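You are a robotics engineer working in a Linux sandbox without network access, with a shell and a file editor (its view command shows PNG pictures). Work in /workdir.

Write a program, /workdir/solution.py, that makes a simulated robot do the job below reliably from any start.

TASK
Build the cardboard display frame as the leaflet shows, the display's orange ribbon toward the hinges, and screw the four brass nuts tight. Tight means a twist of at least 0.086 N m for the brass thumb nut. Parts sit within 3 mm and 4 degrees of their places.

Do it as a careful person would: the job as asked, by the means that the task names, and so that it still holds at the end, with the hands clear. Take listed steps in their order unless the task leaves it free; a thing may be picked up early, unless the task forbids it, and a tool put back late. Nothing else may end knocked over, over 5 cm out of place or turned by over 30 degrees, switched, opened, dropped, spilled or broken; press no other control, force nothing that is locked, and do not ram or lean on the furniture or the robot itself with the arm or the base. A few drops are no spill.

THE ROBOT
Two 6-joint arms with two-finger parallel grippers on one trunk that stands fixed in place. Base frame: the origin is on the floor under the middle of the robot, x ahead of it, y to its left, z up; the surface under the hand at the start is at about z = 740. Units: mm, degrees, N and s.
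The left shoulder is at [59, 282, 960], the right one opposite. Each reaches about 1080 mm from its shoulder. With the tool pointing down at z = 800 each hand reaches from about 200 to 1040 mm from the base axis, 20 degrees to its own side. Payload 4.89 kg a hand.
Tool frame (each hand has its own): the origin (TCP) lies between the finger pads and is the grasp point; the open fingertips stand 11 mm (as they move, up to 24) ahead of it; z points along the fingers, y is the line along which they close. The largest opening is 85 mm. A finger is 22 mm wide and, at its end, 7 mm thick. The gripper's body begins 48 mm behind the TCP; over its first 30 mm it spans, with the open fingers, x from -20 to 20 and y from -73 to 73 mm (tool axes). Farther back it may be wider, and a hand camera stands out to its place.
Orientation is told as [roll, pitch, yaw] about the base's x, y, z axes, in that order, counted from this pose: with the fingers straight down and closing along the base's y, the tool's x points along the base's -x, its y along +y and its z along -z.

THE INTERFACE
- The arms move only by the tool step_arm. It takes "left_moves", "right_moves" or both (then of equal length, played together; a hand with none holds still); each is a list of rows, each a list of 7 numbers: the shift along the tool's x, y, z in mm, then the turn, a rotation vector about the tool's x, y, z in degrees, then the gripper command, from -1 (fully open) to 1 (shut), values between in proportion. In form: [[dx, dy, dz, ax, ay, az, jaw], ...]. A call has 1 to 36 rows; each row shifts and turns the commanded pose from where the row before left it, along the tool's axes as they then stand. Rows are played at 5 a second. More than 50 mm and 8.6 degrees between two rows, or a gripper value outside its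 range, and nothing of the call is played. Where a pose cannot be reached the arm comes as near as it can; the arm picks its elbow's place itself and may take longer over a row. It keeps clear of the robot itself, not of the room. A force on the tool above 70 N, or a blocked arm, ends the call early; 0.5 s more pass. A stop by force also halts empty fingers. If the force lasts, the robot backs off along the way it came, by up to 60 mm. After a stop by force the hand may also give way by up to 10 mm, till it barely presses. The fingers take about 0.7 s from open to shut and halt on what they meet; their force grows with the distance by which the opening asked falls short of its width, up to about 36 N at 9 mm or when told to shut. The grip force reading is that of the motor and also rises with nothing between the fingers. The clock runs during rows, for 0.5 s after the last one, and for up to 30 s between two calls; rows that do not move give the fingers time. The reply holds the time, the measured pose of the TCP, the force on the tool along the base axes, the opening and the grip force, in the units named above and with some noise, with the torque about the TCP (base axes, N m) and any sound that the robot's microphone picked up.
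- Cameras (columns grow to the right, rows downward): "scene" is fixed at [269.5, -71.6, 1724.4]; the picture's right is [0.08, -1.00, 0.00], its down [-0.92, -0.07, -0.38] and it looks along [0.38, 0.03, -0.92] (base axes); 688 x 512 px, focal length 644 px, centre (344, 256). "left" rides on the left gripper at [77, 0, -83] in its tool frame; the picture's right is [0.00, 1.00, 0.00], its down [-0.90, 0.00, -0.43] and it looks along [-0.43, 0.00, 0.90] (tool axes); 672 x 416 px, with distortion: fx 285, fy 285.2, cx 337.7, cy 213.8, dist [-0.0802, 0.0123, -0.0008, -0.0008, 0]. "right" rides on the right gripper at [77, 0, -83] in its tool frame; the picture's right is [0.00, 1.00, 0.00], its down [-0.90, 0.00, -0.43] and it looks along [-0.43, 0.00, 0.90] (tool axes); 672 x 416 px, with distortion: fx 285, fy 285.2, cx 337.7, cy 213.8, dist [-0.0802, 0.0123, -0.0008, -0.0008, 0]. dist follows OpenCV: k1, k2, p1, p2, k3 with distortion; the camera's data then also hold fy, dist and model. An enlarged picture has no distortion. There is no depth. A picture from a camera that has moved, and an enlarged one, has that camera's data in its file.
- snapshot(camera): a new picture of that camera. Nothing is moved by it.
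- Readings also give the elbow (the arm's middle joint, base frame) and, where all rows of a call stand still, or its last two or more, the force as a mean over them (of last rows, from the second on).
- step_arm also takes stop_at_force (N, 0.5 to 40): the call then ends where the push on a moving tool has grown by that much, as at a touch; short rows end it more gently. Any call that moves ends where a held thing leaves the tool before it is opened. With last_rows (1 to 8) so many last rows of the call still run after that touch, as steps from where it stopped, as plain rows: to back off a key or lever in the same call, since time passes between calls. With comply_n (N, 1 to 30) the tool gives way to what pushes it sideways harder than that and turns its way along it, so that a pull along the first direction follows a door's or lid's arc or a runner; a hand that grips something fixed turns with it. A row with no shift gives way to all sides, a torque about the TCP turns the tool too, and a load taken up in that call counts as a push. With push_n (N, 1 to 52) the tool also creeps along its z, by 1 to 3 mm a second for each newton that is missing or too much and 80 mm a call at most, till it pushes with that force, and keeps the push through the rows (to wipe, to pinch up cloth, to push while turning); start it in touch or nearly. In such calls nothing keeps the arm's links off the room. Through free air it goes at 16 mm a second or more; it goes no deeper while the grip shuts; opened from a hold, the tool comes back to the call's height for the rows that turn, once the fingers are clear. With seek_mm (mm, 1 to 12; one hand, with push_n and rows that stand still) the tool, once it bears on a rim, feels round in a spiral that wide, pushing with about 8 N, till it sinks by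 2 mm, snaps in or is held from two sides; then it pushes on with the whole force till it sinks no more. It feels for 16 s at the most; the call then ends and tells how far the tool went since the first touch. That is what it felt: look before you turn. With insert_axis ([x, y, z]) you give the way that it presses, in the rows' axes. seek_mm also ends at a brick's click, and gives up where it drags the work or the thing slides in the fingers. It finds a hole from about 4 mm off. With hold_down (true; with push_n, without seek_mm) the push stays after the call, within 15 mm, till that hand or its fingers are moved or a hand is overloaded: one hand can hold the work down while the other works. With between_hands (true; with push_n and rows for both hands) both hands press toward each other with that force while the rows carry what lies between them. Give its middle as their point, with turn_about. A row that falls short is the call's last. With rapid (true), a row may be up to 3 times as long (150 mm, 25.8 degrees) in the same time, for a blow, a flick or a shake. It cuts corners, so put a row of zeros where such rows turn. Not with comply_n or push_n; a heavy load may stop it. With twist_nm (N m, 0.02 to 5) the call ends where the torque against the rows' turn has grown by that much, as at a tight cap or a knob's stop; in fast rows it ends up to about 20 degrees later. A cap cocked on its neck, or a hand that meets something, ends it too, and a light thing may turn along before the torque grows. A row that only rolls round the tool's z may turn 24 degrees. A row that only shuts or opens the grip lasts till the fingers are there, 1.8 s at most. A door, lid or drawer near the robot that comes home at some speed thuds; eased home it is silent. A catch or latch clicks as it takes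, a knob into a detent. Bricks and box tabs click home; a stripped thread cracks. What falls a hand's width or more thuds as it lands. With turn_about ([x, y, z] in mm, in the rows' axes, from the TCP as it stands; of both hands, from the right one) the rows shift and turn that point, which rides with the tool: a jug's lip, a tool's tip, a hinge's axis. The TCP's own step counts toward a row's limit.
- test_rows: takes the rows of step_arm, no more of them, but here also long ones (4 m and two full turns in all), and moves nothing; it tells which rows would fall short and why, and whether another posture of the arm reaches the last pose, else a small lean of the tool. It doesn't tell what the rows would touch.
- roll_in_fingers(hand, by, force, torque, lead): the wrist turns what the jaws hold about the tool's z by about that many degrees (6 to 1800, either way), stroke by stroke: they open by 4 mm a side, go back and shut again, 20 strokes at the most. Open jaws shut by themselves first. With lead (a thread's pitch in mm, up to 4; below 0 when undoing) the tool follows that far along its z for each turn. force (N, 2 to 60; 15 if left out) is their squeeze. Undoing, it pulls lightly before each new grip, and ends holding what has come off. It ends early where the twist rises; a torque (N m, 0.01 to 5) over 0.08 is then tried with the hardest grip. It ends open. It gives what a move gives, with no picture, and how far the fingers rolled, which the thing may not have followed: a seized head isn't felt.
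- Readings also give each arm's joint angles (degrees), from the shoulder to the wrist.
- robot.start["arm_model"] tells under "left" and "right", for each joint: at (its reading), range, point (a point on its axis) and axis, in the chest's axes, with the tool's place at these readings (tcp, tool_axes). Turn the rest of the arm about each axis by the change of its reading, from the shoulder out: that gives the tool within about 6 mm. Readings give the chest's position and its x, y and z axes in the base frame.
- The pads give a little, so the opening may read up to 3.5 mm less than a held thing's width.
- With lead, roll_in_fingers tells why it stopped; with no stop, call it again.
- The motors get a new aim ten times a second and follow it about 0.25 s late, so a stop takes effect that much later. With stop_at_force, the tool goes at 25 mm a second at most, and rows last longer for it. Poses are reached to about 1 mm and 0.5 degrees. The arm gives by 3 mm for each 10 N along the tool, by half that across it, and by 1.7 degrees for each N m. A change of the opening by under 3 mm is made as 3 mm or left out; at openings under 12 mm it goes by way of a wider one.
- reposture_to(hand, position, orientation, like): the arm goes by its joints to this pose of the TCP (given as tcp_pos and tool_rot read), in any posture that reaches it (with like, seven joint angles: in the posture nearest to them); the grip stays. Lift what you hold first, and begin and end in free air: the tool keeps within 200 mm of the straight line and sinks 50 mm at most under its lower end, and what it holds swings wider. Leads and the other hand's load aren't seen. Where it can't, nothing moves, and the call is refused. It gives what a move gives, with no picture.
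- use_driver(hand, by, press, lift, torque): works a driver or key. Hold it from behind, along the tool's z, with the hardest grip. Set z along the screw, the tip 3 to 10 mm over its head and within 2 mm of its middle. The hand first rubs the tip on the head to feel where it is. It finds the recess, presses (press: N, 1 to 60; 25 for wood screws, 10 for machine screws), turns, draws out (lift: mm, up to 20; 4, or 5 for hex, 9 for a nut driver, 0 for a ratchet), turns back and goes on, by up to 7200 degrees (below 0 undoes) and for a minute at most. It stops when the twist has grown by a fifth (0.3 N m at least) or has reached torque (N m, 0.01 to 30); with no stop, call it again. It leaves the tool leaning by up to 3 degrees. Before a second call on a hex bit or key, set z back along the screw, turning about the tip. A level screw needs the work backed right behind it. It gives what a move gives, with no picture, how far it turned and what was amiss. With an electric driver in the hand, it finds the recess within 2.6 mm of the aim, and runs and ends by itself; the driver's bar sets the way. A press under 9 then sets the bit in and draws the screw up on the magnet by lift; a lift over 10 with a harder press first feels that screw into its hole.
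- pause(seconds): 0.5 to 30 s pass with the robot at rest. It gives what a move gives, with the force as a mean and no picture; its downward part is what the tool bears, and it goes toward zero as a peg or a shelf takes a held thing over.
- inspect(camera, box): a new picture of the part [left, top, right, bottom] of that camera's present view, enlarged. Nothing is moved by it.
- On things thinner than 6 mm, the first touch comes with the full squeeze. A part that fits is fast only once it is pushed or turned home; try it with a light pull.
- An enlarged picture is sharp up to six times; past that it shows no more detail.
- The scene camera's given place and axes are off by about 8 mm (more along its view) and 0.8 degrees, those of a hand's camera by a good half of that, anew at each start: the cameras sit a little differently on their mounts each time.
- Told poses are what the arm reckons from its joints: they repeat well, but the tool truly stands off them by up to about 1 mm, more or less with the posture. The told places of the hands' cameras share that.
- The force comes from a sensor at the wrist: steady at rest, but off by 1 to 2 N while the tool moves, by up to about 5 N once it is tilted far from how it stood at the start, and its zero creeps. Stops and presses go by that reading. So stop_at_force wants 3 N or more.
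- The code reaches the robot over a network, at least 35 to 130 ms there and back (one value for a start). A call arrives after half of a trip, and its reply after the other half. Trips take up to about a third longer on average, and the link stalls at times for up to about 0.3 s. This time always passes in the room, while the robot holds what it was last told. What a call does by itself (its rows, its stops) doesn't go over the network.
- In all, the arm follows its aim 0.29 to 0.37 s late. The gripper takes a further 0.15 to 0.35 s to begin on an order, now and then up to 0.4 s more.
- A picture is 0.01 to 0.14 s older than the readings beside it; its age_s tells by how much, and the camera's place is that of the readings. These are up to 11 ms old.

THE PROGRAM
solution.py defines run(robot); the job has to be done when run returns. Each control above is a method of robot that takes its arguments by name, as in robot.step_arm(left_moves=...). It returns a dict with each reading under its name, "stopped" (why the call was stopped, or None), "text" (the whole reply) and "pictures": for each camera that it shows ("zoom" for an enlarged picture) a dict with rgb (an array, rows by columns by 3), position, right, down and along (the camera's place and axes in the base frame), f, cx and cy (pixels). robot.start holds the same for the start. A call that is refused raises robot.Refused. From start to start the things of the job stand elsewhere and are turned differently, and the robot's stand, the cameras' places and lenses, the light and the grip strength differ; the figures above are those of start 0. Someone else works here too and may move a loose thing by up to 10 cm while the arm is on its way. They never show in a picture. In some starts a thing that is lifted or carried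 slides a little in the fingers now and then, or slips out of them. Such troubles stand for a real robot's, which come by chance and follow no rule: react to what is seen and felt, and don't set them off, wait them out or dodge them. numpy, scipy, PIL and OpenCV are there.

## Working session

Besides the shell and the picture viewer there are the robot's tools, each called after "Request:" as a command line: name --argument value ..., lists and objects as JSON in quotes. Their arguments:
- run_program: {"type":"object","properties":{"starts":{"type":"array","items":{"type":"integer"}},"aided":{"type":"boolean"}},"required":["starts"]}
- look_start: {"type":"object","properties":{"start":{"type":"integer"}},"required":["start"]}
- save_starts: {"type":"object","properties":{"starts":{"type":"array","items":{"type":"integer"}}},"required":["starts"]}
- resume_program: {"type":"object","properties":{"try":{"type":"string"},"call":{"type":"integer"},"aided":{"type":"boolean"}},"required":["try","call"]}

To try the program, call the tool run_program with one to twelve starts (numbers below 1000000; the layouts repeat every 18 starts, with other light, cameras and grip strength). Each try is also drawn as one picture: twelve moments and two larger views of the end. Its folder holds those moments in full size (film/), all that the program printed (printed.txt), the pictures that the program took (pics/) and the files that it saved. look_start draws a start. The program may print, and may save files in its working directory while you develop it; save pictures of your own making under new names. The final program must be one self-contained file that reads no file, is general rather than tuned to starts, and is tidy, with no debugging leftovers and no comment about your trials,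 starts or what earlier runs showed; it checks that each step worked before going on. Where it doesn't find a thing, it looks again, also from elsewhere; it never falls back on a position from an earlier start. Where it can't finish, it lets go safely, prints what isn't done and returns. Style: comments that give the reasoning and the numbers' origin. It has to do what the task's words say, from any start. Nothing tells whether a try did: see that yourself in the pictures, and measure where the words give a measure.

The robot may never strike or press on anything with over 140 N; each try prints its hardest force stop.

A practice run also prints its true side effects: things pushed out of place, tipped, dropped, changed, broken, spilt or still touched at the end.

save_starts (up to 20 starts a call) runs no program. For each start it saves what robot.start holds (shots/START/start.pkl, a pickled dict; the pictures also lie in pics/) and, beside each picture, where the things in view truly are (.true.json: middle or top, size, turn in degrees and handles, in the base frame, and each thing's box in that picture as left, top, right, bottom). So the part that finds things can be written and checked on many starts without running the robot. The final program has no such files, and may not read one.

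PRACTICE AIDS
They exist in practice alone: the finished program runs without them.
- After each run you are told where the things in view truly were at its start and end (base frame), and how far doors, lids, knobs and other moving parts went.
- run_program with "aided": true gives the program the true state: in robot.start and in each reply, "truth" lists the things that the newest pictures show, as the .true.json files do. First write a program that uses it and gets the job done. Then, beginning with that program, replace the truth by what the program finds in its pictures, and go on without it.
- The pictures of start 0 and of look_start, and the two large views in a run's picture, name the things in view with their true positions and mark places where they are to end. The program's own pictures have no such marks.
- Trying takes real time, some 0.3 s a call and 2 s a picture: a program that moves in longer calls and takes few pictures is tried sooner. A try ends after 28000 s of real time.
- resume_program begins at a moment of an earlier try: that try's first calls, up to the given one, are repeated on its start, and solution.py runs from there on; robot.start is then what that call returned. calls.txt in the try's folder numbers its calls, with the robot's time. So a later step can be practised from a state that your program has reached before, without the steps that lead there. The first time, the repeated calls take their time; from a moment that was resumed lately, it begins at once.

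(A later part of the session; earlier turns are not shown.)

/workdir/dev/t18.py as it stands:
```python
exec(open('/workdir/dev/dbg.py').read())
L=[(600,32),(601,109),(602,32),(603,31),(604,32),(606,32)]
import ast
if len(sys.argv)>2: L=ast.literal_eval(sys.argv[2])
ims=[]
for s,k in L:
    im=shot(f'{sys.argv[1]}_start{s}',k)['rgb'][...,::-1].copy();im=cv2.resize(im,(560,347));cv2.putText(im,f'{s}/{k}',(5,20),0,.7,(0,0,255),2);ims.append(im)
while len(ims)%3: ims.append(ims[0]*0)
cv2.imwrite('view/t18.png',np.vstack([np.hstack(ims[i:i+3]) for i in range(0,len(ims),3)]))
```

Request:
run_program --starts '[1020,1021,1022,1023,1024,1025,1026,1027,1028,1029,1030,1031]'

```text
start 1020: the program ran to its end; ended at 1028 s after 696 calls; force stops 0; side effects: none; picture: runs/061_start1020/film.png
truly, at the start (base frame, mm): oak back plate middle [656.0, 16.0, 756.0], turned -43.0 degrees; brown spacer sheet middle [474.0, 84.0, 754.0], turned -43.0 degrees; brown spacer sheet middle [873.0, 0.0, 754.0], turned -41.0 degrees; white frame sheet middle [803.0, -85.0, 754.0], turned -42.0 degrees; white frame sheet middle [551.0, 162.0, 754.0], turned -44.0 degrees; green bezel sheet middle [668.0, 215.0, 753.0], turned -36.0 degrees; display panel middle [735.0, 140.0, 747.0], turned -41.0 degrees; brass thumb nut middle [683.0, -210.0, 746.0], turned -168.0 degrees; brass thumb nut middle [764.0, -193.0, 746.0], turned 86.0 degrees; brass thumb nut middle [522.0, -117.0, 746.0], turned -45.0 degrees; brass thumb nut middle [661.0, -138.0, 746.0], turned 111.0 degrees; sheet rest middle [551.0, 162.0, 746.0], turned -45.0 degrees; peg strip middle [587.0, -42.0, 747.0], turned -45.0 degrees; mailer left inner wall middle [874.0, -273.0, 741.0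], turned to 0.0 degrees (shut 90.0, open 0.0); mailer left wall top middle [898.0, -297.0, 741.0], turned to 0.0 degrees (shut 90.0, open 0.0); sheet rest middle [838.0, -43.0, 746.0], turned -40.0 degrees
truly, at the end (base frame, mm): oak back plate middle [654.0, 15.0, 756.0], turned -44.0 degrees; brown spacer sheet middle [648.0, 10.0, 752.0], turned -44.0 degrees; brown spacer sheet middle [648.0, 10.0, 749.0], turned -44.0 degrees; white frame sheet middle [649.0, 10.0, 756.0], turned -44.0 degrees; white frame sheet middle [648.0, 10.0, 759.0], turned -44.0 degrees; green bezel sheet middle [648.0, 10.0, 763.0], turned -44.0 degrees; display panel middle [648.0, 10.0, 754.0], turned -44.0 degrees; brass thumb nut middle [578.0, 35.0, 771.0], turned -65.0 degrees; brass thumb nut middle [621.0, 79.0, 771.0], turned -163.0 degrees; brass thumb nut middle [676.0, -60.0, 771.0], turned 75.0 degrees; brass thumb nut middle [719.0, -15.0, 771.0], turned -128.0 degrees; sheet rest middle [551.0, 162.0, 746.0], turned -45.0 degrees
truly, parts that move: mailer left inner wall turns from 90 (shut) to 0 (open) degrees: 0 at the start, 0 to 0 on the way, 0 at the end; mailer left wall top turns from 90 (shut) to 0 (open) degrees: 0 at the start, 0 to 0 on the way, 0 at the end; mailer left front ear turns from 90 (shut) to 0 (open) degrees: -0 at the start, -0 to -0 on the way, -0 at the end; mailer left outer wall turns from 90 (shut) to 0 (open) degrees: -0 at the start, -0 to -0 on the way, -0 at the end
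The frame is built and its four nuts are tight.

start 1021: the program ran to its end; ended at 1045 s after 651 calls; force stops 0; side effects: none; picture: runs/061_start1021/film.png
truly, at the start (base frame, mm): oak back plate middle [640.0, 12.0, 756.0], turned -38.0 degrees; brown spacer sheet middle [415.0, 56.0, 754.0], turned -47.0 degrees; brown spacer sheet middle [805.0, -87.0, 754.0], turned -40.0 degrees; white frame sheet middle [735.0, -172.0, 754.0], turned -41.0 degrees; white frame sheet middle [497.0, 129.0, 754.0], turned -47.0 degrees; green bezel sheet middle [579.0, 202.0, 754.0], turned -48.0 degrees; display panel middle [709.0, 105.0, 747.0], turned -51.0 degrees; brass thumb nut middle [616.0, -264.0, 746.0], turned -35.0 degrees; brass thumb nut middle [861.0, 5.0, 746.0], turned 4.0 degrees; brass thumb nut middle [425.0, -69.0, 746.0], turned 144.0 degrees; brass thumb nut middle [491.0, -140.0, 746.0], turned 29.0 degrees; sheet rest middle [497.0, 129.0, 746.0], turned -48.0 degrees; peg strip middle [552.0, -78.0, 747.0], turned -45.0 degrees; sheet rest middle [770.0, -130.0, 746.0], turned -39.0 degrees; frame leaflet middle [909.0, 171.0, 873.0], turned -41.0 degrees; mailer left inner wall middle [839.0, -308.0, 741.0], turned to 0.0 degrees (shut 90.0, open 0.0)
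truly, at the end (base frame, mm): oak back plate middle [643.0, 10.0, 756.0], turned -39.0 degrees; brown spacer sheet middle [638.0, 3.0, 749.0], turned -39.0 degrees; brown spacer sheet middle [638.0, 3.0, 752.0], turned -39.0 degrees; white frame sheet middle [639.0, 4.0, 759.0], turned -39.0 degrees; white frame sheet middle [639.0, 4.0, 756.0], turned -39.0 degrees; green bezel sheet middle [639.0, 4.0, 763.0], turned -39.0 degrees; display panel middle [638.0, 3.0, 754.0], turned -39.0 degrees; brass thumb nut middle [566.0, 22.0, 771.0], turned 98.0 degrees; brass thumb nut middle [672.0, -63.0, 771.0], turned 109.0 degrees; brass thumb nut middle [604.0, 70.0, 771.0], turned -128.0 degrees; brass thumb nut middle [710.0, -15.0, 771.0], turned 137.0 degrees; door middle [440.0, 864.0, 999.0], turned to 0.0 degrees (shut 0.0, open 100.0); sheet rest middle [497.0, 129.0, 746.0], turned -48.0 degrees
truly, parts that move: mailer left inner wall turns from 90 (shut) to 0 (open) degrees: 0 at the start, 0 to 0 on the way, 0 at the end; mailer left wall top turns from 90 (shut) to 0 (open) degrees: 0 at the start, 0 to 0 on the way, 0 at the end; mailer left front ear turns from 90 (shut) to 0 (open) degrees: -0 at the start, -0 to -0 on the way, -0 at the end; door turns from 0 (shut) to 100 (open) degrees: 0 at the start, 0 to 0 on the way, 0 at the end; mailer left lid wing turns from 90 (shut) to 0 (open) degrees: 0 at the start, 0 to 0 on the way, 0 at the end
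The frame is built and its four nuts are tight.

start 1022: the program ran to its end; ended at 1084 s after 683 calls; force stops 0; side effects: none; picture: runs/061_start1022/film.png
truly, at the start (base frame, mm): oak back plate middle [655.0, -30.0, 756.0], turned -51.0 degrees; brown spacer sheet middle [435.0, 7.0, 754.0], turned -44.0 degrees; brown spacer sheet middle [821.0, -137.0, 754.0], turned -49.0 degrees; white frame sheet middle [739.0, -210.0, 754.0], turned -50.0 degrees; white frame sheet middle [513.0, 84.0, 754.0], turned -44.0 degrees; green bezel sheet middle [592.0, 161.0, 754.0], turned -45.0 degrees; display panel middle [737.0, 56.0, 747.0], turned 114.0 degrees; brass thumb nut middle [616.0, -148.0, 754.0], turned -151.0 degrees; brass thumb nut middle [843.0, -58.0, 746.0], turned -10.0 degrees; brass thumb nut middle [527.0, -182.0, 746.0], turned -36.0 degrees; brass thumb nut middle [614.0, -220.0, 746.0], turned -128.0 degrees; mailer left front ear middle [869.0, -461.0, 741.0], turned to -0.0 degrees (shut 90.0, open 0.0); mailer left inner wall middle [874.0, -344.0, 741.0], turned to 0.0 degrees (shut 90.0, open 0.0); sheet rest middle [513.0, 84.0, 746.0], turned -45.0 degrees; mailer left wall top middle [898.0, -368.0, 741.0], turned to 0.0 degrees (shut 90.0, open 0.0); sheet rest middle [780.0, -173.0, 746.0], turned -48.0 degrees
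truly, at the end (base frame, mm): oak back plate middle [657.0, -32.0, 756.0], turned -52.0 degrees; brown spacer sheet middle [651.0, -37.0, 752.0], turned -52.0 degrees; brown spacer sheet middle [650.0, -37.0, 749.0], turned -52.0 degrees; white frame sheet middle [650.0, -36.0, 756.0], turned -52.0 degrees; white frame sheet middle [651.0, -37.0, 759.0], turned -52.0 degrees; green bezel sheet middle [651.0, -36.0, 763.0], turned -52.0 degrees; display panel middle [651.0, -37.0, 754.0], turned -52.0 degrees; brass thumb nut middle [717.0, -71.0, 771.0], turned 52.0 degrees; brass thumb nut middle [668.0, -109.0, 771.0], turned 127.0 degrees; brass thumb nut middle [633.0, 36.0, 771.0], turned 95.0 degrees; brass thumb nut middle [584.0, -2.0, 771.0], turned -4.0 degrees; door middle [475.0, 829.0, 999.0], turned to 0.0 degrees (shut 0.0, open 100.0)
truly, parts that move: mailer left front ear turns from 90 (shut) to 0 (open) degrees: -0 at the start, -0 to -0 on the way, -0 at the end; mailer left inner wall turns from 90 (shut) to 0 (open) degrees: 0 at the start, 0 to 0 on the way, 0 at the end; mailer left wall top turns from 90 (shut) to 0 (open) degrees: 0 at the start, 0 to 0 on the way, 0 at the end; mailer left outer wall turns from 90 (shut) to 0 (open) degrees: -0 at the start, -0 to -0 on the way, -0 at the end; door turns from 0 (shut) to 100 (open) degrees: 0 at the start, 0 to 0 on the way, 0 at the end
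The frame is built and its four nuts are tight.

start 1023: the program ran to its end; ended at 1227 s after 799 calls; force stops 0; side effects: none; picture: runs/061_start1023/film.png
truly, at the start (base frame, mm): oak back plate middle [745.0, 35.0, 756.0], turned -47.0 degrees; brown spacer sheet middle [519.0, 87.0, 754.0], turned -49.0 degrees; brown spacer sheet middle [890.0, -85.0, 754.0], turned -42.0 degrees; white frame sheet middle [817.0, -168.0, 754.0], turned -43.0 degrees; white frame sheet middle [605.0, 156.0, 754.0], turned -50.0 degrees; green bezel sheet middle [802.0, 180.0, 753.0], turned 135.0 degrees; display panel middle [880.0, 85.0, 747.0], turned 138.0 degrees; brass thumb nut middle [756.0, -205.0, 746.0], turned -118.0 degrees; brass thumb nut middle [568.0, -83.0, 746.0], turned 72.0 degrees; brass thumb nut middle [637.0, -110.0, 746.0], turned -112.0 degrees; brass thumb nut middle [652.0, -88.0, 746.0], turned -174.0 degrees; sheet rest middle [605.0, 156.0, 746.0], turned -51.0 degrees; peg strip middle [659.0, -37.0, 747.0], turned -43.0 degrees
truly, at the end (base frame, mm): oak back plate middle [742.0, 32.0, 756.0], turned -53.0 degrees; brown spacer sheet middle [737.0, 27.0, 749.0], turned -53.0 degrees; brown spacer sheet middle [736.0, 28.0, 752.0], turned -53.0 degrees; white frame sheet middle [737.0, 27.0, 759.0], turned -53.0 degrees; white frame sheet middle [737.0, 27.0, 756.0], turned -53.0 degrees; green bezel sheet middle [737.0, 27.0, 763.0], turned 127.0 degrees; display panel middle [737.0, 27.0, 754.0], turned -53.0 degrees; brass thumb nut middle [753.0, -46.0, 771.0], turned 46.0 degrees; brass thumb nut middle [670.0, 62.0, 771.0], turned -159.0 degrees; brass thumb nut middle [720.0, 100.0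, 771.0], turned 9.0 degrees; brass thumb nut middle [802.0, -8.0, 771.0], turned -57.0 degrees; sheet rest middle [605.0, 156.0, 746.0], turned -51.0 degrees
truly, parts that move: mailer left inner wall turns from 90 (shut) to 0 (open) degrees: 0 at the start, 0 to 0 on the way, 0 at the end; mailer left wall top turns from 90 (shut) to 0 (open) degrees: 0 at the start, 0 to 0 on the way, 0 at the end; mailer left front ear turns from 90 (shut) to 0 (open) degrees: -0 at the start, -0 to -0 on the way, -0 at the end
The display lies amiss on the stack.
The frame is built and its four nuts are tight.

start 1024: the program ran to its end; ended at 1054 s after 660 calls; force stops 0; side effects: none; picture: runs/061_start1024/film.png
truly, at the start (base frame, mm): oak back plate middle [629.0, 11.0, 756.0], turned -46.0 degrees; brown spacer sheet middle [429.0, 59.0, 754.0], turned -45.0 degrees; brown spacer sheet middle [755.0, -136.0, 754.0], turned -51.0 degrees; white frame sheet middle [670.0, -206.0, 754.0], turned -52.0 degrees; white frame sheet middle [509.0, 135.0, 754.0], turned -45.0 degrees; green bezel sheet middle [588.0, 211.0, 754.0], turned -46.0 degrees; display panel middle [764.0, 66.0, 747.0], turned -38.0 degrees; brass thumb nut middle [413.0, -28.0, 746.0], turned -114.0 degrees; brass thumb nut middle [489.0, -89.0, 746.0], turned -112.0 degrees; brass thumb nut middle [835.0, -58.0, 746.0], turned 152.0 degrees; brass thumb nut middle [519.0, 1.0, 746.0], turned -152.0 degrees; sheet rest middle [509.0, 135.0, 746.0], turned -46.0 degrees; frame leaflet middle [804.0, 238.0, 873.0], turned -45.0 degrees; sheet rest middle [712.0, -171.0, 746.0], turned -50.0 degrees; peg strip middle [552.0, -78.0, 747.0], turned -45.0 degrees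; mailer left inner wall middle [839.0, -308.0, 741.0], turned to 0.0 degrees (shut 90.0, open 0.0)
truly, at the end (base frame, mm): oak back plate middle [632.0, 9.0, 756.0], turned -48.0 degrees; brown spacer sheet middle [627.0, 3.0, 752.0], turned -48.0 degrees; brown spacer sheet middle [627.0, 3.0, 749.0], turned -48.0 degrees; white frame sheet middle [627.0, 3.0, 756.0], turned -48.0 degrees; white frame sheet middle [627.0, 3.0, 759.0], turned -48.0 degrees; green bezel sheet middle [626.0, 3.0, 763.0], turned -48.0 degrees; display panel middle [627.0, 3.0, 754.0], turned -48.0 degrees; brass thumb nut middle [603.0, 75.0, 771.0], turned -7.0 degrees; brass thumb nut middle [557.0, 33.0, 771.0], turned -21.0 degrees; brass thumb nut middle [695.0, -26.0, 771.0], turned -90.0 degrees; brass thumb nut middle [649.0, -68.0, 771.0], turned -93.0 degrees; door middle [440.0, 864.0, 999.0], turned to 0.0 degrees (shut 0.0, open 100.0); sheet rest middle [509.0, 135.0, 746.0], turned -46.0 degrees
truly, parts that move: mailer left inner wall turns from 90 (shut) to 0 (open) degrees: 0 at the start, 0 to 0 on the way, 0 at the end; door turns from 0 (shut) to 100 (open) degrees: 0 at the start, 0 to 0 on the way, 0 at the end; mailer left wall top turns from 90 (shut) to 0 (open) degrees: 0 at the start, 0 to 0 on the way, 0 at the end; mailer left lid wing turns from 90 (shut) to 0 (open) degrees: 0 at the start, 0 to 0 on the way, 0 at the end
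The frame is built and its four nuts are tight.

start 1025: the program ran to its end; ended at 1043 s after 712 calls; force stops 0; side effects: none; picture: runs/061_start1025/film.png
truly, at the start (base frame, mm): oak back plate middle [686.0, 42.0, 756.0], turned -44.0 degrees; brown spacer sheet middle [488.0, 120.0, 754.0], turned -44.0 degrees; brown spacer sheet middle [874.0, -31.0, 754.0], turned -44.0 degrees; white frame sheet middle [799.0, -111.0, 754.0], turned -45.0 degrees; white frame sheet middle [566.0, 198.0, 754.0], turned -44.0 degrees; green bezel sheet middle [643.0, 276.0, 754.0], turned -45.0 degrees; display panel middle [751.0, 128.0, 747.0], turned -38.0 degrees; brass thumb nut middle [823.0, 143.0, 746.0], turned -87.0 degrees; brass thumb nut middle [543.0, 10.0, 746.0], turned 136.0 degrees; brass thumb nut middle [576.0, -109.0, 746.0], turned 145.0 degrees; brass thumb nut middle [692.0, -113.0, 746.0], turned -139.0 degrees; peg strip middle [622.0, -7.0, 747.0], turned -45.0 degrees; sheet rest middle [566.0, 198.0, 746.0], turned -45.0 degrees; sheet rest middle [837.0, -71.0, 746.0], turned -43.0 degrees; mailer left inner wall middle [909.0, -238.0, 741.0], turned to 0.0 degrees (shut 90.0, open 0.0); frame leaflet middle [934.0, 254.0, 873.0], turned -48.0 degrees
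truly, at the end (base frame, mm): oak back plate middle [686.0, 45.0, 756.0], turned -47.0 degrees; brown spacer sheet middle [680.0, 40.0, 749.0], turned -47.0 degrees; brown spacer sheet middle [680.0, 40.0, 752.0], turned -47.0 degrees; white frame sheet middle [680.0, 40.0, 756.0], turned -47.0 degrees; white frame sheet middle [680.0, 40.0, 759.0], turned -47.0 degrees; green bezel sheet middle [680.0, 40.0, 763.0], turned -47.0 degrees; display panel middle [680.0, 41.0, 754.0], turned -47.0 degrees; brass thumb nut middle [749.0, 11.0, 771.0], turned 14.0 degrees; brass thumb nut middle [703.0, -31.0, 771.0], turned -162.0 degrees; brass thumb nut middle [657.0, 111.0, 771.0], turned -104.0 degrees; brass thumb nut middle [611.0, 69.0, 771.0], turned 27.0 degrees; sheet rest middle [566.0, 198.0, 746.0], turned -45.0 degrees
truly, parts that move: mailer left inner wall turns from 90 (shut) to 0 (open) degrees: 0 at the start, 0 to 0 on the way, 0 at the end; mailer left wall top turns from 90 (shut) to 0 (open) degrees: 0 at the start, 0 to 0 on the way, 0 at the end
The frame is built and its four nuts are tight.

start 1026: the program ran to its end; ended at 1040 s after 692 calls; force stops 0; side effects: none; picture: runs/061_start1026/film.png
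truly, at the start (base frame, mm): oak back plate middle [609.0, 59.0, 756.0], turned -46.0 degrees; brown spacer sheet middle [417.0, 120.0, 754.0], turned -44.0 degrees; brown spacer sheet middle [837.0, 38.0, 754.0], turned -41.0 degrees; white frame sheet middle [767.0, -47.0, 754.0], turned -42.0 degrees; white frame sheet middle [495.0, 198.0, 754.0], turned -44.0 degrees; green bezel sheet middle [651.0, 231.0, 751.0], turned -35.0 degrees; display panel middle [627.0, -181.0, 747.0], turned 171.0 degrees; brass thumb nut middle [540.0, 353.0, 746.0], turned 153.0 degrees; brass thumb nut middle [526.0, -104.0, 746.0], turned 105.0 degrees; brass thumb nut middle [669.0, -103.0, 746.0], turned -126.0 degrees; brass thumb nut middle [737.0, 123.0, 746.0], turned -85.0 degrees; frame leaflet middle [865.0, 291.0, 873.0], turned -44.0 degrees; sheet rest middle [495.0, 198.0, 746.0], turned -45.0 degrees; sheet rest middle [802.0, -5.0, 746.0], turned -40.0 degrees; peg strip middle [552.0, -7.0, 747.0], turned -45.0 degrees; mailer left inner wall middle [839.0, -238.0, 741.0], turned to 0.0 degrees (shut 90.0, open 0.0)
truly, at the end (base frame, mm): oak back plate middle [608.0, 62.0, 756.0], turned -47.0 degrees; brown spacer sheet middle [602.0, 57.0, 752.0], turned -47.0 degrees; brown spacer sheet middle [602.0, 57.0, 749.0], turned -47.0 degrees; white frame sheet middle [602.0, 57.0, 756.0], turned -47.0 degrees; white frame sheet middle [602.0, 57.0, 759.0], turned -47.0 degrees; green bezel sheet middle [601.0, 56.0, 763.0], turned -47.0 degrees; display panel middle [602.0, 57.0, 754.0], turned -46.0 degrees; brass thumb nut middle [626.0, -14.0, 771.0], turned 150.0 degrees; brass thumb nut middle [533.0, 85.0, 771.0], turned -153.0 degrees; brass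 thumb nut middle [578.0, 127.0, 771.0], turned 0.0 degrees; brass thumb nut middle [672.0, 28.0, 771.0], turned 22.0 degrees; sheet rest middle [495.0, 198.0, 746.0], turned -45.0 degrees
truly, parts that move: mailer left inner wall turns from 90 (shut) to 0 (open) degrees: 0 at the start, 0 to 0 on the way, 0 at the end; mailer left front ear turns from 90 (shut) to 0 (open) degrees: -0 at the start, -0 to -0 on the way, -0 at the end; mailer left wall top turns from 90 (shut) to 0 (open) degrees: 0 at the start, 0 to 0 on the way, 0 at the end
The frame is built and its four nuts are tight.

start 1027: the program ran to its end; ended at 3456 s after 3189 calls; force stops 0; side effects: none; picture: runs/061_start1027/film.png
truly, at the start (base frame, mm): oak back plate middle [665.0, 36.0, 756.0], turned -28.0 degrees; brown spacer sheet middle [453.0, 85.0, 754.0], turned -44.0 degrees; brown spacer sheet middle [781.0, -123.0, 754.0], turned -39.0 degrees; white frame sheet middle [713.0, -210.0, 754.0], turned -40.0 degrees; white frame sheet middle [530.0, 163.0, 754.0], turned -44.0 degrees; green bezel sheet middle [608.0, 240.0, 754.0], turned -45.0 degrees; display panel middle [855.0, 46.0, 747.0], turned 139.0 degrees; brass thumb nut middle [735.0, 103.0, 746.0], turned 146.0 degrees; brass thumb nut middle [578.0, -82.0, 746.0], turned 42.0 degrees; brass thumb nut middle [521.0, -76.0, 746.0], turned -151.0 degrees; brass thumb nut middle [726.0, 165.0, 746.0], turned -103.0 degrees; frame leaflet middle [885.0, 243.0, 873.0], turned -42.0 degrees; sheet rest middle [747.0, -166.0, 746.0], turned -38.0 degrees; sheet rest middle [530.0, 163.0, 746.0], turned -45.0 degrees; peg strip middle [587.0, -42.0, 747.0], turned -45.0 degrees; mailer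 left inner wall middle [874.0, -273.0, 741.0], turned to 0.0 degrees (shut 90.0, open 0.0)
truly, at the end (base frame, mm): oak back plate middle [668.0, 37.0, 756.0], turned -30.0 degrees; brown spacer sheet middle [663.0, 30.0, 749.0], turned -30.0 degrees; brown spacer sheet middle [663.0, 30.0, 752.0], turned -30.0 degrees; white frame sheet middle [664.0, 30.0, 759.0], turned -30.0 degrees; white frame sheet middle [664.0, 30.0, 756.0], turned -30.0 degrees; green bezel sheet middle [664.0, 30.0, 763.0], turned -30.0 degrees; display panel middle [663.0, 30.0, 754.0], turned -30.0 degrees; brass thumb nut middle [738.0, 24.0, 771.0], turned -136.0 degrees; brass thumb nut middle [578.0, -72.0, 748.0], turned 1.0 degrees; brass thumb nut middle [620.0, 91.0, 771.0], turned -19.0 degrees; brass thumb nut middle [708.0, -30.0, 771.0], turned -31.0 degrees; sheet rest middle [530.0, 163.0, 746.0], turned -45.0 degrees
truly, parts that move: mailer left inner wall turns from 90 (shut) to 0 (open) degrees: 0 at the start, 0 to 0 on the way, 0 at the end; mailer left wall top turns from 90 (shut) to 0 (open) degrees: 0 at the start, 0 to 0 on the way, 0 at the end; mailer left front ear turns from 90 (shut) to 0 (open) degrees: -0 at the start, -0 to -0 on the way, -0 at the end; mailer left outer wall turns from 90 (shut) to 0 (open) degrees: -0 at the start, -0 to -0 on the way, -0 at the end; mailer left lid wing turns from 90 (shut) to 0 (open) degrees: 0 at the start, 0 to 0 on the way, 0 at the end; mailer left back ear turns from 90 (shut) to 0 (open) degrees: 0 at the start, 0 to 0 on the way, 0 at the end
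Not done: screw 1 of the nuts tight.

start 1028: the program ran to its end; ended at 1082 s after 701 calls; force stops 0; side effects: none; picture: runs/061_start1028/film.png
truly, at the start (base frame, mm): oak back plate middle [665.0, -120.0, 756.0], turned -43.0 degrees; brown spacer sheet middle [461.0, -44.0, 754.0], turned -47.0 degrees; brown spacer sheet middle [849.0, -206.0, 754.0], turned -41.0 degrees; white frame sheet middle [778.0, -291.0, 754.0], turned -42.0 degrees; white frame sheet middle [544.0, 28.0, 754.0], turned -48.0 degrees; green bezel sheet middle [627.0, 101.0, 754.0], turned -48.0 degrees; display panel middle [749.0, -6.0, 747.0], turned -19.0 degrees; brass thumb nut middle [634.0, -223.0, 754.0], turned 126.0 degrees; brass thumb nut middle [636.0, -323.0, 746.0], turned -16.0 degrees; brass thumb nut middle [651.0, -287.0, 746.0], turned -31.0 degrees; brass thumb nut middle [491.0, -187.0, 746.0], turned -136.0 degrees; sheet rest middle [544.0, 28.0, 746.0], turned -49.0 degrees; frame leaflet middle [886.0, 104.0, 873.0], turned -47.0 degrees; peg strip middle [575.0, -185.0, 747.0], turned -40.0 degrees; sheet rest middle [814.0, -248.0, 746.0], turned -40.0 degrees
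truly, at the end (base frame, mm): oak back plate middle [667.0, -124.0, 756.0], turned -46.0 degrees; brown spacer sheet middle [661.0, -130.0, 749.0], turned -47.0 degrees; brown spacer sheet middle [661.0, -130.0, 752.0], turned -47.0 degrees; white frame sheet middle [661.0, -130.0, 759.0], turned -46.0 degrees; white frame sheet middle [661.0, -130.0, 756.0], turned -47.0 degrees; green bezel sheet middle [661.0, -130.0, 763.0], turned -46.0 degrees; display panel middle [661.0, -130.0, 754.0], turned -47.0 degrees; brass thumb nut middle [685.0, -200.0, 771.0], turned -148.0 degrees; brass thumb nut middle [592.0, -102.0, 771.0], turned 100.0 degrees; brass thumb nut middle [636.0, -59.0, 771.0], turned 51.0 degrees; brass thumb nut middle [730.0, -157.0, 771.0], turned -45.0 degrees; door middle [475.0, 758.0, 999.0], turned to 0.0 degrees (shut 0.0, open 100.0); peg strip middle [575.0, -185.0, 747.0], turned -40.0 degrees
truly, parts that move: door turns from 0 (shut) to 100 (open) degrees: 0 at the start, 0 to 0 on the way, 0 at the end; mailer left inner wall turns from 90 (shut) to 0 (open) degrees: 0 at the start, 0 to 0 on the way, 0 at the end; mailer left wall top turns from 90 (shut) to 0 (open) degrees: 0 at the start, 0 to 0 on the way, 0 at the end; mailer left outer wall turns from 90 (shut) to 0 (open) degrees: -0 at the start, -0 to -0 on the way, -0 at the end
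The frame is built and its four nuts are tight.

start 1029: the program ran to its end; ended at 1116 s after 737 calls; force stops 0; side effects: none; picture: runs/061_start1029/film.png
truly, at the start (base frame, mm): oak back plate middle [721.0, 32.0, 756.0], turned -43.0 degrees; brown spacer sheet middle [523.0, 85.0, 754.0], turned -44.0 degrees; brown spacer sheet middle [902.0, -60.0, 754.0], turned -46.0 degrees; white frame sheet middle [824.0, -138.0, 754.0], turned -47.0 degrees; white frame sheet middle [601.0, 163.0, 754.0], turned -44.0 degrees; green bezel sheet middle [679.0, 240.0, 754.0], turned -45.0 degrees; display panel middle [797.0, 112.0, 747.0], turned -43.0 degrees; brass thumb nut middle [624.0, -90.0, 746.0], turned -107.0 degrees; brass thumb nut middle [921.0, 59.0, 746.0], turned -93.0 degrees; brass thumb nut middle [697.0, -148.0, 746.0], turned 146.0 degrees; brass thumb nut middle [678.0, -188.0, 746.0], turned -58.0 degrees; sheet rest middle [601.0, 163.0, 746.0], turned -45.0 degrees; peg strip middle [658.0, -42.0, 747.0], turned -45.0 degrees; mailer left front ear middle [939.0, -390.0, 741.0], turned to -0.0 degrees (shut 90.0, open 0.0); mailer left inner wall middle [945.0, -273.0, 741.0], turned to 0.0 degrees (shut 90.0, open 0.0); sheet rest middle [863.0, -99.0, 746.0], turned -45.0 degrees
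truly, at the end (base frame, mm): oak back plate middle [724.0, 31.0, 756.0], turned -44.0 degrees; brown spacer sheet middle [719.0, 25.0, 752.0], turned -44.0 degrees; brown spacer sheet middle [719.0, 25.0, 749.0], turned -44.0 degrees; white frame sheet middle [719.0, 25.0, 759.0], turned -45.0 degrees; white frame sheet middle [719.0, 25.0, 756.0], turned -44.0 degrees; green bezel sheet middle [719.0, 25.0, 763.0], turned -45.0 degrees; display panel middle [719.0, 25.0, 754.0], turned -44.0 degrees; brass thumb nut middle [648.0, 51.0, 771.0], turned -3.0 degrees; brass thumb nut middle [745.0, -44.0, 771.0], turned 0.0 degrees; brass thumb nut middle [691.0, 95.0, 771.0], turned -104.0 degrees; brass thumb nut middle [789.0, 0.0, 771.0], turned 45.0 degrees; sheet rest middle [601.0, 163.0, 746.0], turned -45.0 degrees
truly, parts that move: mailer left front ear turns from 90 (shut) to 0 (open) degrees: -0 at the start, -0 to -0 on the way, -0 at the end; mailer left inner wall turns from 90 (shut) to 0 (open) degrees: 0 at the start, 0 to 0 on the way, 0 at the end; mailer left wall top turns from 90 (shut) to 0 (open) degrees: 0 at the start, 0 to 0 on the way, 0 at the end
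The frame is built and its four nuts are tight.

start 1030: the program ran to its end; ended at 1076 s after 689 calls; force stops 0; side effects: none; picture: runs/061_start1030/film.png
truly, at the start (base frame, mm): oak back plate middle [628.0, -64.0, 756.0], turned -44.0 degrees; brown spacer sheet middle [426.0, -8.0, 754.0], turned -47.0 degrees; brown spacer sheet middle [837.0, -128.0, 754.0], turned -41.0 degrees; white frame sheet middle [766.0, -211.0, 754.0], turned -42.0 degrees; white frame sheet middle [509.0, 65.0, 754.0], turned -47.0 degrees; green bezel sheet middle [591.0, 138.0, 754.0], turned -48.0 degrees; display panel middle [725.0, 6.0, 747.0], turned -54.0 degrees; brass thumb nut middle [479.0, -165.0, 746.0], turned -100.0 degrees; brass thumb nut middle [394.0, -105.0, 746.0], turned -57.0 degrees; brass thumb nut middle [712.0, -272.0, 746.0], turned -60.0 degrees; brass thumb nut middle [624.0, -311.0, 746.0], turned -87.0 degrees; frame leaflet middle [826.0, 136.0, 873.0], turned -46.0 degrees; mailer left inner wall middle [839.0, -379.0, 741.0], turned to 0.0 degrees (shut 90.0, open 0.0); mailer left front ear middle [833.0, -496.0, 741.0], turned to -0.0 degrees (shut 90.0, open 0.0); mailer left wall top middle [863.0, -403.0, 741.0], turned to 0.0 degrees (shut 90.0, open 0.0); sheet rest middle [509.0, 65.0, 746.0], turned -48.0 degrees
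truly, at the end (base frame, mm): oak back plate middle [632.0, -66.0, 756.0], turned -45.0 degrees; brown spacer sheet middle [627.0, -71.0, 752.0], turned -45.0 degrees; brown spacer sheet middle [627.0, -71.0, 749.0], turned -45.0 degrees; white frame sheet middle [626.0, -71.0, 759.0], turned -45.0 degrees; white frame sheet middle [626.0, -71.0, 756.0], turned -45.0 degrees; green bezel sheet middle [626.0, -72.0, 763.0], turned -44.0 degrees; display panel middle [626.0, -71.0, 754.0], turned -44.0 degrees; brass thumb nut middle [697.0, -97.0, 771.0], turned 11.0 degrees; brass thumb nut middle [653.0, -141.0, 771.0], turned -8.0 degrees; brass thumb nut middle [600.0, -1.0, 771.0], turned 83.0 degrees; brass thumb nut middle [556.0, -45.0, 771.0], turned 16.0 degrees; door middle [440.0, 793.0, 999.0], turned to 0.0 degrees (shut 0.0, open 100.0); peg strip middle [552.0, -148.0, 747.0], turned -45.0 degrees
truly, parts that move: mailer left inner wall turns from 90 (shut) to 0 (open) degrees: 0 at the start, 0 to 0 on the way, 0 at the end; mailer left front ear turns from 90 (shut) to 0 (open) degrees: -0 at the start, -0 to -0 on the way, -0 at the end; mailer left wall top turns from 90 (shut) to 0 (open) degrees: 0 at the start, 0 to 0 on the way, 0 at the end; door turns from 0 (shut) to 100 (open) degrees: 0 at the start, 0 to 0 on the way, 0 at the end
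The frame is built and its four nuts are tight.

start 1031: the program ran to its end; ended at 1300 s after 788 calls; force stops 0; side effects: none; picture: runs/061_start1031/film.png
truly, at the start (base frame, mm): oak back plate middle [661.0, 52.0, 756.0], turned -45.0 degrees; brown spacer sheet middle [453.0, 85.0, 754.0], turned -44.0 degrees; brown spacer sheet middle [831.0, -60.0, 754.0], turned -46.0 degrees; white frame sheet middle [753.0, -138.0, 754.0], turned -47.0 degrees; white frame sheet middle [530.0, 163.0, 754.0], turned -44.0 degrees; green bezel sheet middle [608.0, 240.0, 754.0], turned -45.0 degrees; display panel middle [753.0, 109.0, 747.0], turned -36.0 degrees; brass thumb nut middle [369.0, 75.0, 746.0], turned -40.0 degrees; brass thumb nut middle [663.0, -208.0, 746.0], turned -57.0 degrees; brass thumb nut middle [633.0, -114.0, 748.0], turned -98.0 degrees; brass thumb nut middle [914.0, -43.0, 746.0], turned -109.0 degrees; sheet rest middle [530.0, 163.0, 746.0], turned -45.0 degrees; peg strip middle [587.0, -42.0, 747.0], turned -45.0 degrees; sheet rest middle [792.0, -99.0, 746.0], turned -45.0 degrees; mailer left inner wall middle [874.0, -273.0, 741.0], turned to 0.0 degrees (shut 90.0, open 0.0); mailer left wall top middle [898.0, -297.0, 741.0], turned to 0.0 degrees (shut 90.0, open 0.0)
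truly, at the end (base frame, mm): oak back plate middle [663.0, 50.0, 756.0], turned -46.0 degrees; brown spacer sheet middle [658.0, 45.0, 749.0], turned -46.0 degrees; brown spacer sheet middle [658.0, 44.0, 752.0], turned -46.0 degrees; white frame sheet middle [658.0, 44.0, 756.0], turned -46.0 degrees; white frame sheet middle [657.0, 45.0, 759.0], turned -46.0 degrees; green bezel sheet middle [657.0, 45.0, 763.0], turned -46.0 degrees; display panel middle [658.0, 44.0, 754.0], turned -46.0 degrees; brass thumb nut middle [682.0, -26.0, 771.0], turned 37.0 degrees; brass thumb nut middle [633.0, 115.0, 771.0], turned 105.0 degrees; brass thumb nut middle [588.0, 73.0, 771.0], turned 13.0 degrees; brass thumb nut middle [727.0, 17.0, 771.0], turned -1.0 degrees; sheet rest middle [530.0, 163.0, 746.0], turned -45.0 degrees
truly, parts that move: mailer left inner wall turns from 90 (shut) to 0 (open) degrees: 0 at the start, 0 to 0 on the way, 0 at the end; mailer left wall top turns from 90 (shut) to 0 (open) degrees: 0 at the start, 0 to 0 on the way, 0 at the end; mailer left front ear turns from 90 (shut) to 0 (open) degrees: -0 at the start, -0 to -0 on the way, -0 at the end; mailer left lid wing turns from 90 (shut) to 0 (open) degrees: 0 at the start, 0 to 0 on the way, 0 at the end
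The brown spacer lies partly on the plate.
The frame is built and its four nuts are tight.
```

```bash
cd /workdir; grep -n "PRINT" runs/061_start1027/log.txt | cut -c1-140 | awk '{$1=""; print}' | sort | uniq -c | sort -rn | head; n=$(grep -n "spots" runs/061_start1027/log.txt | head -1 | cut -d: -f1); tail -n +$n runs/061_start1027/log.txt | grep -v "outline shares\|joint\|tips share\|TROUBLE\|overview\|  stroke\| plate " | cut -c1-220 | head -110
```

```text
     12  PRINT Noticed: the fingers find no way to the nut.
     12  PRINT Noticed: no nut lies where one seemed to be.
      2  PRINT Noticed: the left hand cannot get a view of [920. 308. 752.].
      2  PRINT Noticed: the left hand cannot get a view of [1074. 144. 752.].
      1  PRINT Noticed: the right hand did not get to [586. 34. 823.] (stopped in row 4 (right hand): the held thing left the tool; the
      1  PRINT Noticed: the left hand did not get to [661. 30. 824.] (stopped in row 8 (left hand): the held thing left the tool; the comm
      1  PRINT Noticed: the left hand cannot get a view of [1081. 130. 752.].
      1  PRINT Noticed: the left hand cannot get a view of [1069. 174. 752.].
      1  PRINT Noticed: the left hand cannot get a view of [1056. 132. 752.].
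      1  PRINT Noticed: the left hand cannot get a view of [1052. 162. 752.].
457/150 spots [[498.0, -57.0], [555.0, -64.0], [707.0, 185.0], [904.0, 294.0], [714.0, 122.0]]
474/157    crossing [520.4 -75.8 748.9] miss 0.1
474/157 nut right [520.42 -75.69 747.11] yaw -0.00 tilt 0.52 share 0.98 [520.4 -75.8 748.9]
477/158    over nut [520.36 -75.8  747.08] yaw -0.01 tilt 1.15 share 1.00 tool [520.42 -75.69 768.14] yaw -120.00 tilt 180.00 put lean 0.0
486/159    nut held [ 0.07  0.01 20.67] yaw -120.08 tilt 177.78 share 0.99 was [ 0.1   0.   20.52] free [-1.44  0.   22.66] yaw -120.08 tilt 177.76 w 16.1 29.0
491/160    near studs [0.4  0.41 0.  ] share 1.00
491/161    nut held [-0.06 -0.03 20.81] yaw -120.08 tilt 177.58 share 0.93 was [ 0.07  0.01 20.67] free [-1.41 -0.04 22.58] yaw -120.07 tilt 177.46 w 16.1 28.5
494/161    stop right 495.1 stopped in row 4 (right hand): the force on the tool changed by as much as was asked; the commanded pose now l [0.  0.5 0.3]
495/161    on stud 3 touched True sunk 2.99 [0.39 0.06] [0.  0.5 0.3]
516/162    nut on stud 3 [ 0.29  0.81 28.15] yaw 27.29 tilt 2.27 share 0.92 off expected [ 0.1  -0.24 -0.46]
528/169    crossing [577.4 -82.4 750.8] miss 0.2
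528/169 nut right [577.37 -82.21 746.73] yaw 0.01 tilt 0.66 share 0.97 [577.4 -82.4 750.8]
531/170    over nut [577.6  -82.14 746.72] yaw 0.01 tilt 0.95 share 0.99 tool [577.37 -82.21 767.76] yaw -120.00 tilt 180.00 put lean 0.0
540/171    nut held [ 0.5  -0.01 21.5 ] yaw -120.10 tilt 178.06 share 0.98 was [ 0.43  0.   21.39] free [-0.61 -0.01 23.02] yaw -120.10 tilt 177.64 w 15.5 25.8
540/171    stop right 541.0 stopped in row 4 (right hand): the held thing left the tool; the commanded pose is now the measured one [ 0.  -0.1 -0.3]
541/171 PRINT Noticed: the right hand did not get to [586.  34. 823.] (stopped in row 4 (right hand): the held thing left the tool; the commanded pose is now the measured one).
551/180 spots [[707.0, 185.0], [714.0, 122.0], [904.0, 294.0], [554.0, -53.0]]
570/187    crossing [726.4 165.7 749. ] miss 0.4
570/187 nut left [726.61 165.15 746.85] yaw 0.05 tilt 1.10 share 0.95 [726.4 165.7 749. ]
573/188    over nut [726.94 165.52 746.84] yaw 0.05 tilt 1.24 share 0.99 tool [726.61 165.15 767.88] yaw -120.00 tilt 180.00 put lean 0.0
582/189    nut held [ 0.94 -0.07 20.57] yaw -120.14 tilt 178.12 share 0.91 was [ 0.94  0.   20.46] free [-0.04 -0.02 21.98] yaw -120.14 tilt 177.74 w 15.5 25.5
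586/190    near studs [-0.41  0.02  0.  ] share 1.00
586/191    nut held [ 0.89 -0.1  20.61] yaw -120.14 tilt 177.98 share 0.69 was [ 0.94 -0.07 20.57] free [ 0.5  -0.08 21.15] yaw -120.14 tilt 177.36 w 15.5 25.6
588/191    stop left 590.0 stopped in row 4 (left hand): the force on the tool changed by as much as was asked; the commanded pose now li [ 0.3 -0.5  1.3]
590/191    on stud 1 touched True sunk 3.68 [0.25 0.06] [ 0.3 -0.5  1.3]
610/192    nut on stud 1 [ 0.04  0.02 28.96] yaw 27.54 tilt 1.75 share 0.97 off expected [-0.33 -0.16  0.84]
625/199    crossing [735. 103. 752.] miss 0.0
625/199 nut left [735.01 103.03 747.22] yaw 0.06 tilt 0.82 share 0.96 [735. 103. 752.]
628/200    over nut [735.08 103.11 747.2 ] yaw 0.06 tilt 1.23 share 0.99 tool [735.01 103.03 768.25] yaw -120.00 tilt 180.00 put lean 0.0
636/201    nut held [ 0.57 -0.11 20.82] yaw -120.16 tilt 178.03 share 0.97 was [ 0.92  0.   20.7 ] free [-0.69 -0.02 22.59] yaw -120.15 tilt 177.77 w 16.1 25.2
640/202    near studs [ 0.54 -0.25  0.  ] share 1.00
640/203    nut held [ 0.52 -0.08 20.93] yaw -120.13 tilt 176.61 share 0.84 was [ 0.57 -0.11 20.82] free [-0.46 -0.02 22.31] yaw -120.07 tilt 175.26 w 16.1 25.4
644/203    stop left 645.9 stopped in row 4 (left hand): the force on the tool changed by as much as was asked; the commanded pose now li [ 0.1 -0.4  1.2]
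646/203    on stud 0 touched True sunk 3.70 [ 0.56 -0.38] [ 0.1 -0.4  1.2]
667/204    nut on stud 0 [ 1.92 -0.22 28.87] yaw 28.15 tilt 1.43 share 0.94 off expected [-0.14  0.15  0.17]
677/208 PRINT Noticed: no nut lies where one seemed to be.
686/217 spots [[554.0, -53.0], [906.0, 299.0]]
703/224    crossing [577.8 -71.4 749.6] miss 0.6
703/224 nut right [577.89 -70.46 747.61] yaw 0.87 tilt 89.19 share 0.91 [577.8 -71.4 749.6]
711/225    over nut [577.91 -70.35 747.56] yaw 1.10 tilt 91.47 share 0.80 tool [577.75 -61.12 767.63] yaw 90.87 tilt 155.00 put lean 50.0
712/225    stop right 713.6 stopped in row 7 (right hand): the force on the tool changed by as much as was asked; the commanded pose now l [-1.8  0.9  1.1]
715/225 PRINT Noticed: the fingers find no way to the nut.
724/234 spots [[554.0, -53.0], [906.0, 299.0]]
740/241    crossing [577.8 -71.2 749.3] miss 0.4
740/241 nut right [577.99 -70.63 747.55] yaw 0.21 tilt 89.18 share 0.80 [577.8 -71.2 749.3]
749/242    over nut [578.02 -70.6  747.5 ] yaw 1.12 tilt 90.62 share 0.80 tool [577.9  -61.29 767.56] yaw 90.52 tilt 155.00 put lean 50.0
750/242    stop right 752.2 stopped in row 7 (right hand): the force on the tool changed by as much as was asked; the commanded pose now l [-1.5  0.7  1.1]
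753/242 PRINT Noticed: the fingers find no way to the nut.
762/251 spots [[554.0, -53.0], [906.0, 299.0]]
779/258    crossing [578.5 -70.9 748. ] miss 0.5
779/258 nut right [578.22 -70.57 747.59] yaw 0.33 tilt 92.05 share 0.76 [578.5 -70.9 748. ]
788/259    over nut [577.8  -70.38 747.53] yaw 0.82 tilt 92.91 share 0.79 tool [578.16 -61.28 767.51] yaw 90.33 tilt 155.00 put lean 50.0
789/259    stop right 790.9 stopped in row 7 (right hand): the force on the tool changed by as much as was asked; the commanded pose now l [-1.3  1.3  1.6]
792/259 PRINT Noticed: the fingers find no way to the nut.
801/268 spots [[907.0, 299.0], [554.0, -53.0]]
820/280 spots [[577.0, -68.0], [907.0, 299.0], [554.0, -53.0]]
836/287    crossing [578.  -71.3 749.9] miss 0.3
836/287 nut right [577.86 -70.5  747.71] yaw 0.97 tilt 88.88 share 0.89 [578.  -71.3 749.9]
844/288    over nut [577.91 -70.39 747.66] yaw 0.95 tilt 90.40 share 0.79 tool [577.71 -61.17 767.7 ] yaw 90.97 tilt 155.00 put lean 50.0
844/288    stop right 846.5 stopped in row 7 (right hand): the force on the tool changed by as much as was asked; the commanded pose now l [-1.2  0.6  1.4]
848/288 PRINT Noticed: the fingers find no way to the nut.
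857/297 spots [[906.0, 299.0], [554.0, -53.0]]
875/309 spots [[577.0, -67.0], [906.0, 299.0], [554.0, -53.0]]
890/316    crossing [577.7 -71.1 748.8] miss 0.5
890/316 nut right [577.95 -70.53 747.56] yaw 0.70 tilt 91.41 share 0.82 [577.7 -71.1 748.8]
899/317    over nut [578.01 -70.67 747.52] yaw 1.90 tilt 93.00 share 0.81 tool [577.92 -61.21 767.54] yaw 90.18 tilt 155.00 put lean 50.0
900/317    stop right 901.9 stopped in row 6 (right hand): the force on the tool changed by as much as was asked; the commanded pose now l [-1.3  0.3  0.8]
903/317 PRINT Noticed: the fingers find no way to the nut.
912/326 spots [[906.0, 299.0], [554.0, -53.0]]
931/338 spots [[577.0, -68.0], [906.0, 299.0], [554.0, -53.0]]
946/345    crossing [578.6 -70.9 748.5] miss 0.3
946/345 nut right [577.98 -70.3  747.41] yaw 0.74 tilt 88.00 share 0.82 [578.6 -70.9 748.5]
955/346    over nut [578.26 -70.86 747.37] yaw 0.92 tilt 89.89 share 0.81 tool [577.66 -57.7  767.34] yaw 91.45 tilt 155.00 put lean 50.0
956/346    stop right 957.5 stopped in row 7 (right hand): the force on the tool changed by as much as was asked; the commanded pose now l [-1.1  0.5  1.2]
959/346 PRINT Noticed: the fingers find no way to the nut.
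968/355 spots [[906.0, 299.0], [554.0, -53.0]]
986/367 spots [[906.0, 299.0], [554.0, -53.0], [576.0, -67.0]]
986/367 spots [[669.0, 50.0], [906.0, 299.0], [554.0, -53.0], [576.0, -67.0]]
1006/374    crossing [619.8  90.1 776.1] miss 0.2
1006/374 nut left [619.14  90.32 776.49] yaw -0.09 tilt 4.74 share 0.91 [619.8  90.1 776.1]
1008/375    nut on stud 3 [-0.03 -0.17 29.18] yaw 29.18 tilt 1.56 share 0.94 off expected [ 0.41  0.15 -0.5 ]
1011/384 spots [[906.0, 299.0], [554.0, -53.0]]
1030/396 spots [[906.0, 299.0], [554.0, -53.0], [576.0, -67.0]]
1030/396 spots [[691.0, 38.0], [906.0, 299.0], [554.0, -53.0], [576.0, -67.0]]
1050/403    crossing [739.8  26.  773.3] miss 1.1
1050/403 nut left [738.17  24.49 775.4 ] yaw 0.03 tilt 1.96 share 0.95 [739.8  26.  773.3]
1052/404    nut on stud 0 [ 0.27  0.39 28.08] yaw 29.15 tilt 1.82 share 0.96 off expected [ 0.33 -0.09 -0.5 ]
1056/413 spots [[1052.0, 162.0], [906.0, 299.0], [554.0, -53.0]]
1065/416 PRINT Noticed: the left hand cannot get a view of [1052.  162.  752.].
1076/425 spots [[906.0, 299.0], [554.0, -53.0]]
1094/437 spots [[906.0, 299.0], [554.0, -53.0], [576.0, -67.0]]
1094/437 spots [[691.0, 38.0], [669.0, 50.0], [906.0, 299.0], [554.0, -53.0], [576.0, -67.0]]
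1112/444    crossing [738.5  25.1 775.1] miss 0.2
1112/444 nut left [738.14  24.52 775.74] yaw 0.01 tilt 2.22 share 0.95 [738.5  25.1 775.1]
1114/445    nut on stud 0 [ 0.11  0.32 28.64] yaw 29.14 tilt 1.44 share 0.97 off expected [ 0.34 -0.04 -0.53]
1118/454 spots [[906.0, 299.0], [554.0, -53.0]]
1137/466 spots [[906.0, 299.0], [554.0, -53.0], [577.0, -68.0]]
1137/466 spots [[669.0, 50.0], [691.0, 38.0], [906.0, 299.0], [554.0, -53.0], [577.0, -68.0]]
1155/473    crossing [620.4  90.8 774.9] miss 0.2
1155/473 nut left [619.4   90.6  775.97] yaw 0.05 tilt 2.38 share 0.92 [620.4  90.8 774.9]
1157/474    nut on stud 3 [ 0.27  0.21 28.47] yaw 29.16 tilt 1.63 share 0.96 off expected [ 0.37 -0.06 -0.77]
1160/483 spots [[907.0, 299.0], [554.0, -53.0]]
1180/495 spots [[907.0, 299.0], [554.0, -53.0], [577.0, -68.0]]
1180/495 spots [[691.0, 37.0], [907.0, 299.0], [554.0, -53.0], [577.0, -68.0]]
1199/502    crossing [737.6  25.2 774.3] miss 0.5
1199/502 nut left [738.14  24.63 775.46] yaw 0.01 tilt 2.40 share 0.94 [737.6  25.2 774.3]
1201/503    nut on stud 0 [-0.24  0.71 28.  ] yaw 29.17 tilt 1.46 share 0.93 off expected [ 0.16  0.08 -0.56]
1205/512 spots [[906.0, 299.0], [554.0, -53.0]]
1226/524 spots [[906.0, 299.0], [554.0, -53.0], [577.0, -68.0]]
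1226/524 spots [[669.0, 50.0], [906.0, 299.0], [554.0, -53.0], [577.0, -68.0], [691.0, 38.0]]
```

```bash
cd /workdir; for d in runs/061_start*; do echo "$d: $(grep PRINT $d/log.txt | grep -v 'frame is built' | cut -d' ' -f3- | cut -c1-70 | sort | uniq -c | tr '\n' ';' | cut -c1-420)"; done
```

```text
runs/061_start1020: 
runs/061_start1021: 
runs/061_start1022:       1 Noticed: no nut lies where one seemed to be.;
runs/061_start1023:       1 Noticed: the left hand did not get to [739.  30. 824.] (stopped in row;      1 Noticed: the right hand did not get to [668.  62. 823.] (stopped in ro;      1 The display lies amiss on the stack.;
runs/061_start1024: 
runs/061_start1025:       1 Noticed: the display is no longer where it was seen.;      1 Noticed: the left hand cannot get a view of [980. 265. 752.].;
runs/061_start1026:       1 Noticed: no nut lies where one seemed to be.;
runs/061_start1027:       1 Not done: screw 1 of the nuts tight.;     12 Noticed: no nut lies where one seemed to be.;     12 Noticed: the fingers find no way to the nut.;      1 Noticed: the left hand cannot get a view of [1007.  227.  752.].;      1 Noticed: the left hand cannot get a view of [1034.  153.  752.].;      1 Noticed: the left hand cannot get a view of [1052.  162.  752.].;      1 Noticed: the left hand cannot get a view o
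runs/061_start1028: 
runs/061_start1029:       1 Noticed: no nut lies where one seemed to be.;      1 Noticed: stopped in row 4 (right hand): the held thing left the tool; ;
runs/061_start1030:       1 Noticed: the nut is no longer where it was seen.;
runs/061_start1031:       1 Noticed: the left hand did not get to [667.  36. 817.] (stopped in row;      1 The brown spacer lies partly on the plate.;
```

```bash
cd /workdir; python dev/t18.py 061 "[(1027,221),(1027,222),(1027,223),(1027,224),(1027,225),(1027,346)]"; grep -n "over nut" runs/061_start1027/log.txt | cut -c1-200 | tail -9
```

```text
253:844/288    over nut [577.91 -70.39 747.66] yaw 0.95 tilt 90.40 share 0.79 tool [577.71 -61.17 767.7 ] yaw 90.97 tilt 155.00 put lean 50.0
266:899/317    over nut [578.01 -70.67 747.52] yaw 1.90 tilt 93.00 share 0.81 tool [577.92 -61.21 767.54] yaw 90.18 tilt 155.00 put lean 50.0
279:955/346    over nut [578.26 -70.86 747.37] yaw 0.92 tilt 89.89 share 0.81 tool [577.66 -57.7  767.34] yaw 91.45 tilt 155.00 put lean 50.0
531:1821/867    over nut [578.18 -70.67 747.53] yaw 1.08 tilt 89.49 share 0.78 tool [577.62 -61.06 767.47] yaw 92.48 tilt 155.00 put lean 50.0
565:1946/933    over nut [578.05 -72.46 746.11] yaw 0.43 tilt 91.31 share 0.78 tool [578.   -64.05 766.12] yaw 89.66 tilt 155.00 put lean 50.0
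769:2593/1328    over nut [578.02 -70.61 747.57] yaw 1.16 tilt 91.48 share 0.79 tool [577.79 -61.16 767.69] yaw 91.29 tilt 155.00 put lean 50.0
828:2788/1442    over nut [578.12 -71.23 746.87] yaw -0.06 tilt 92.24 share 0.78 tool [578.   -60.95 766.96] yaw 90.55 tilt 155.00 put lean 50.0
891:2985/1565    over nut [578.13 -71.11 747.07] yaw 0.08 tilt 91.81 share 0.79 tool [577.84 -61.01 767.18] yaw 90.85 tilt 155.00 put lean 50.0
914:3064/1606    over nut [577.96 -70.   747.7 ] yaw 0.29 tilt 91.27 share 0.76 tool [577.95 -60.95 767.77] yaw 90.82 tilt 155.00 put lean 50.0
```

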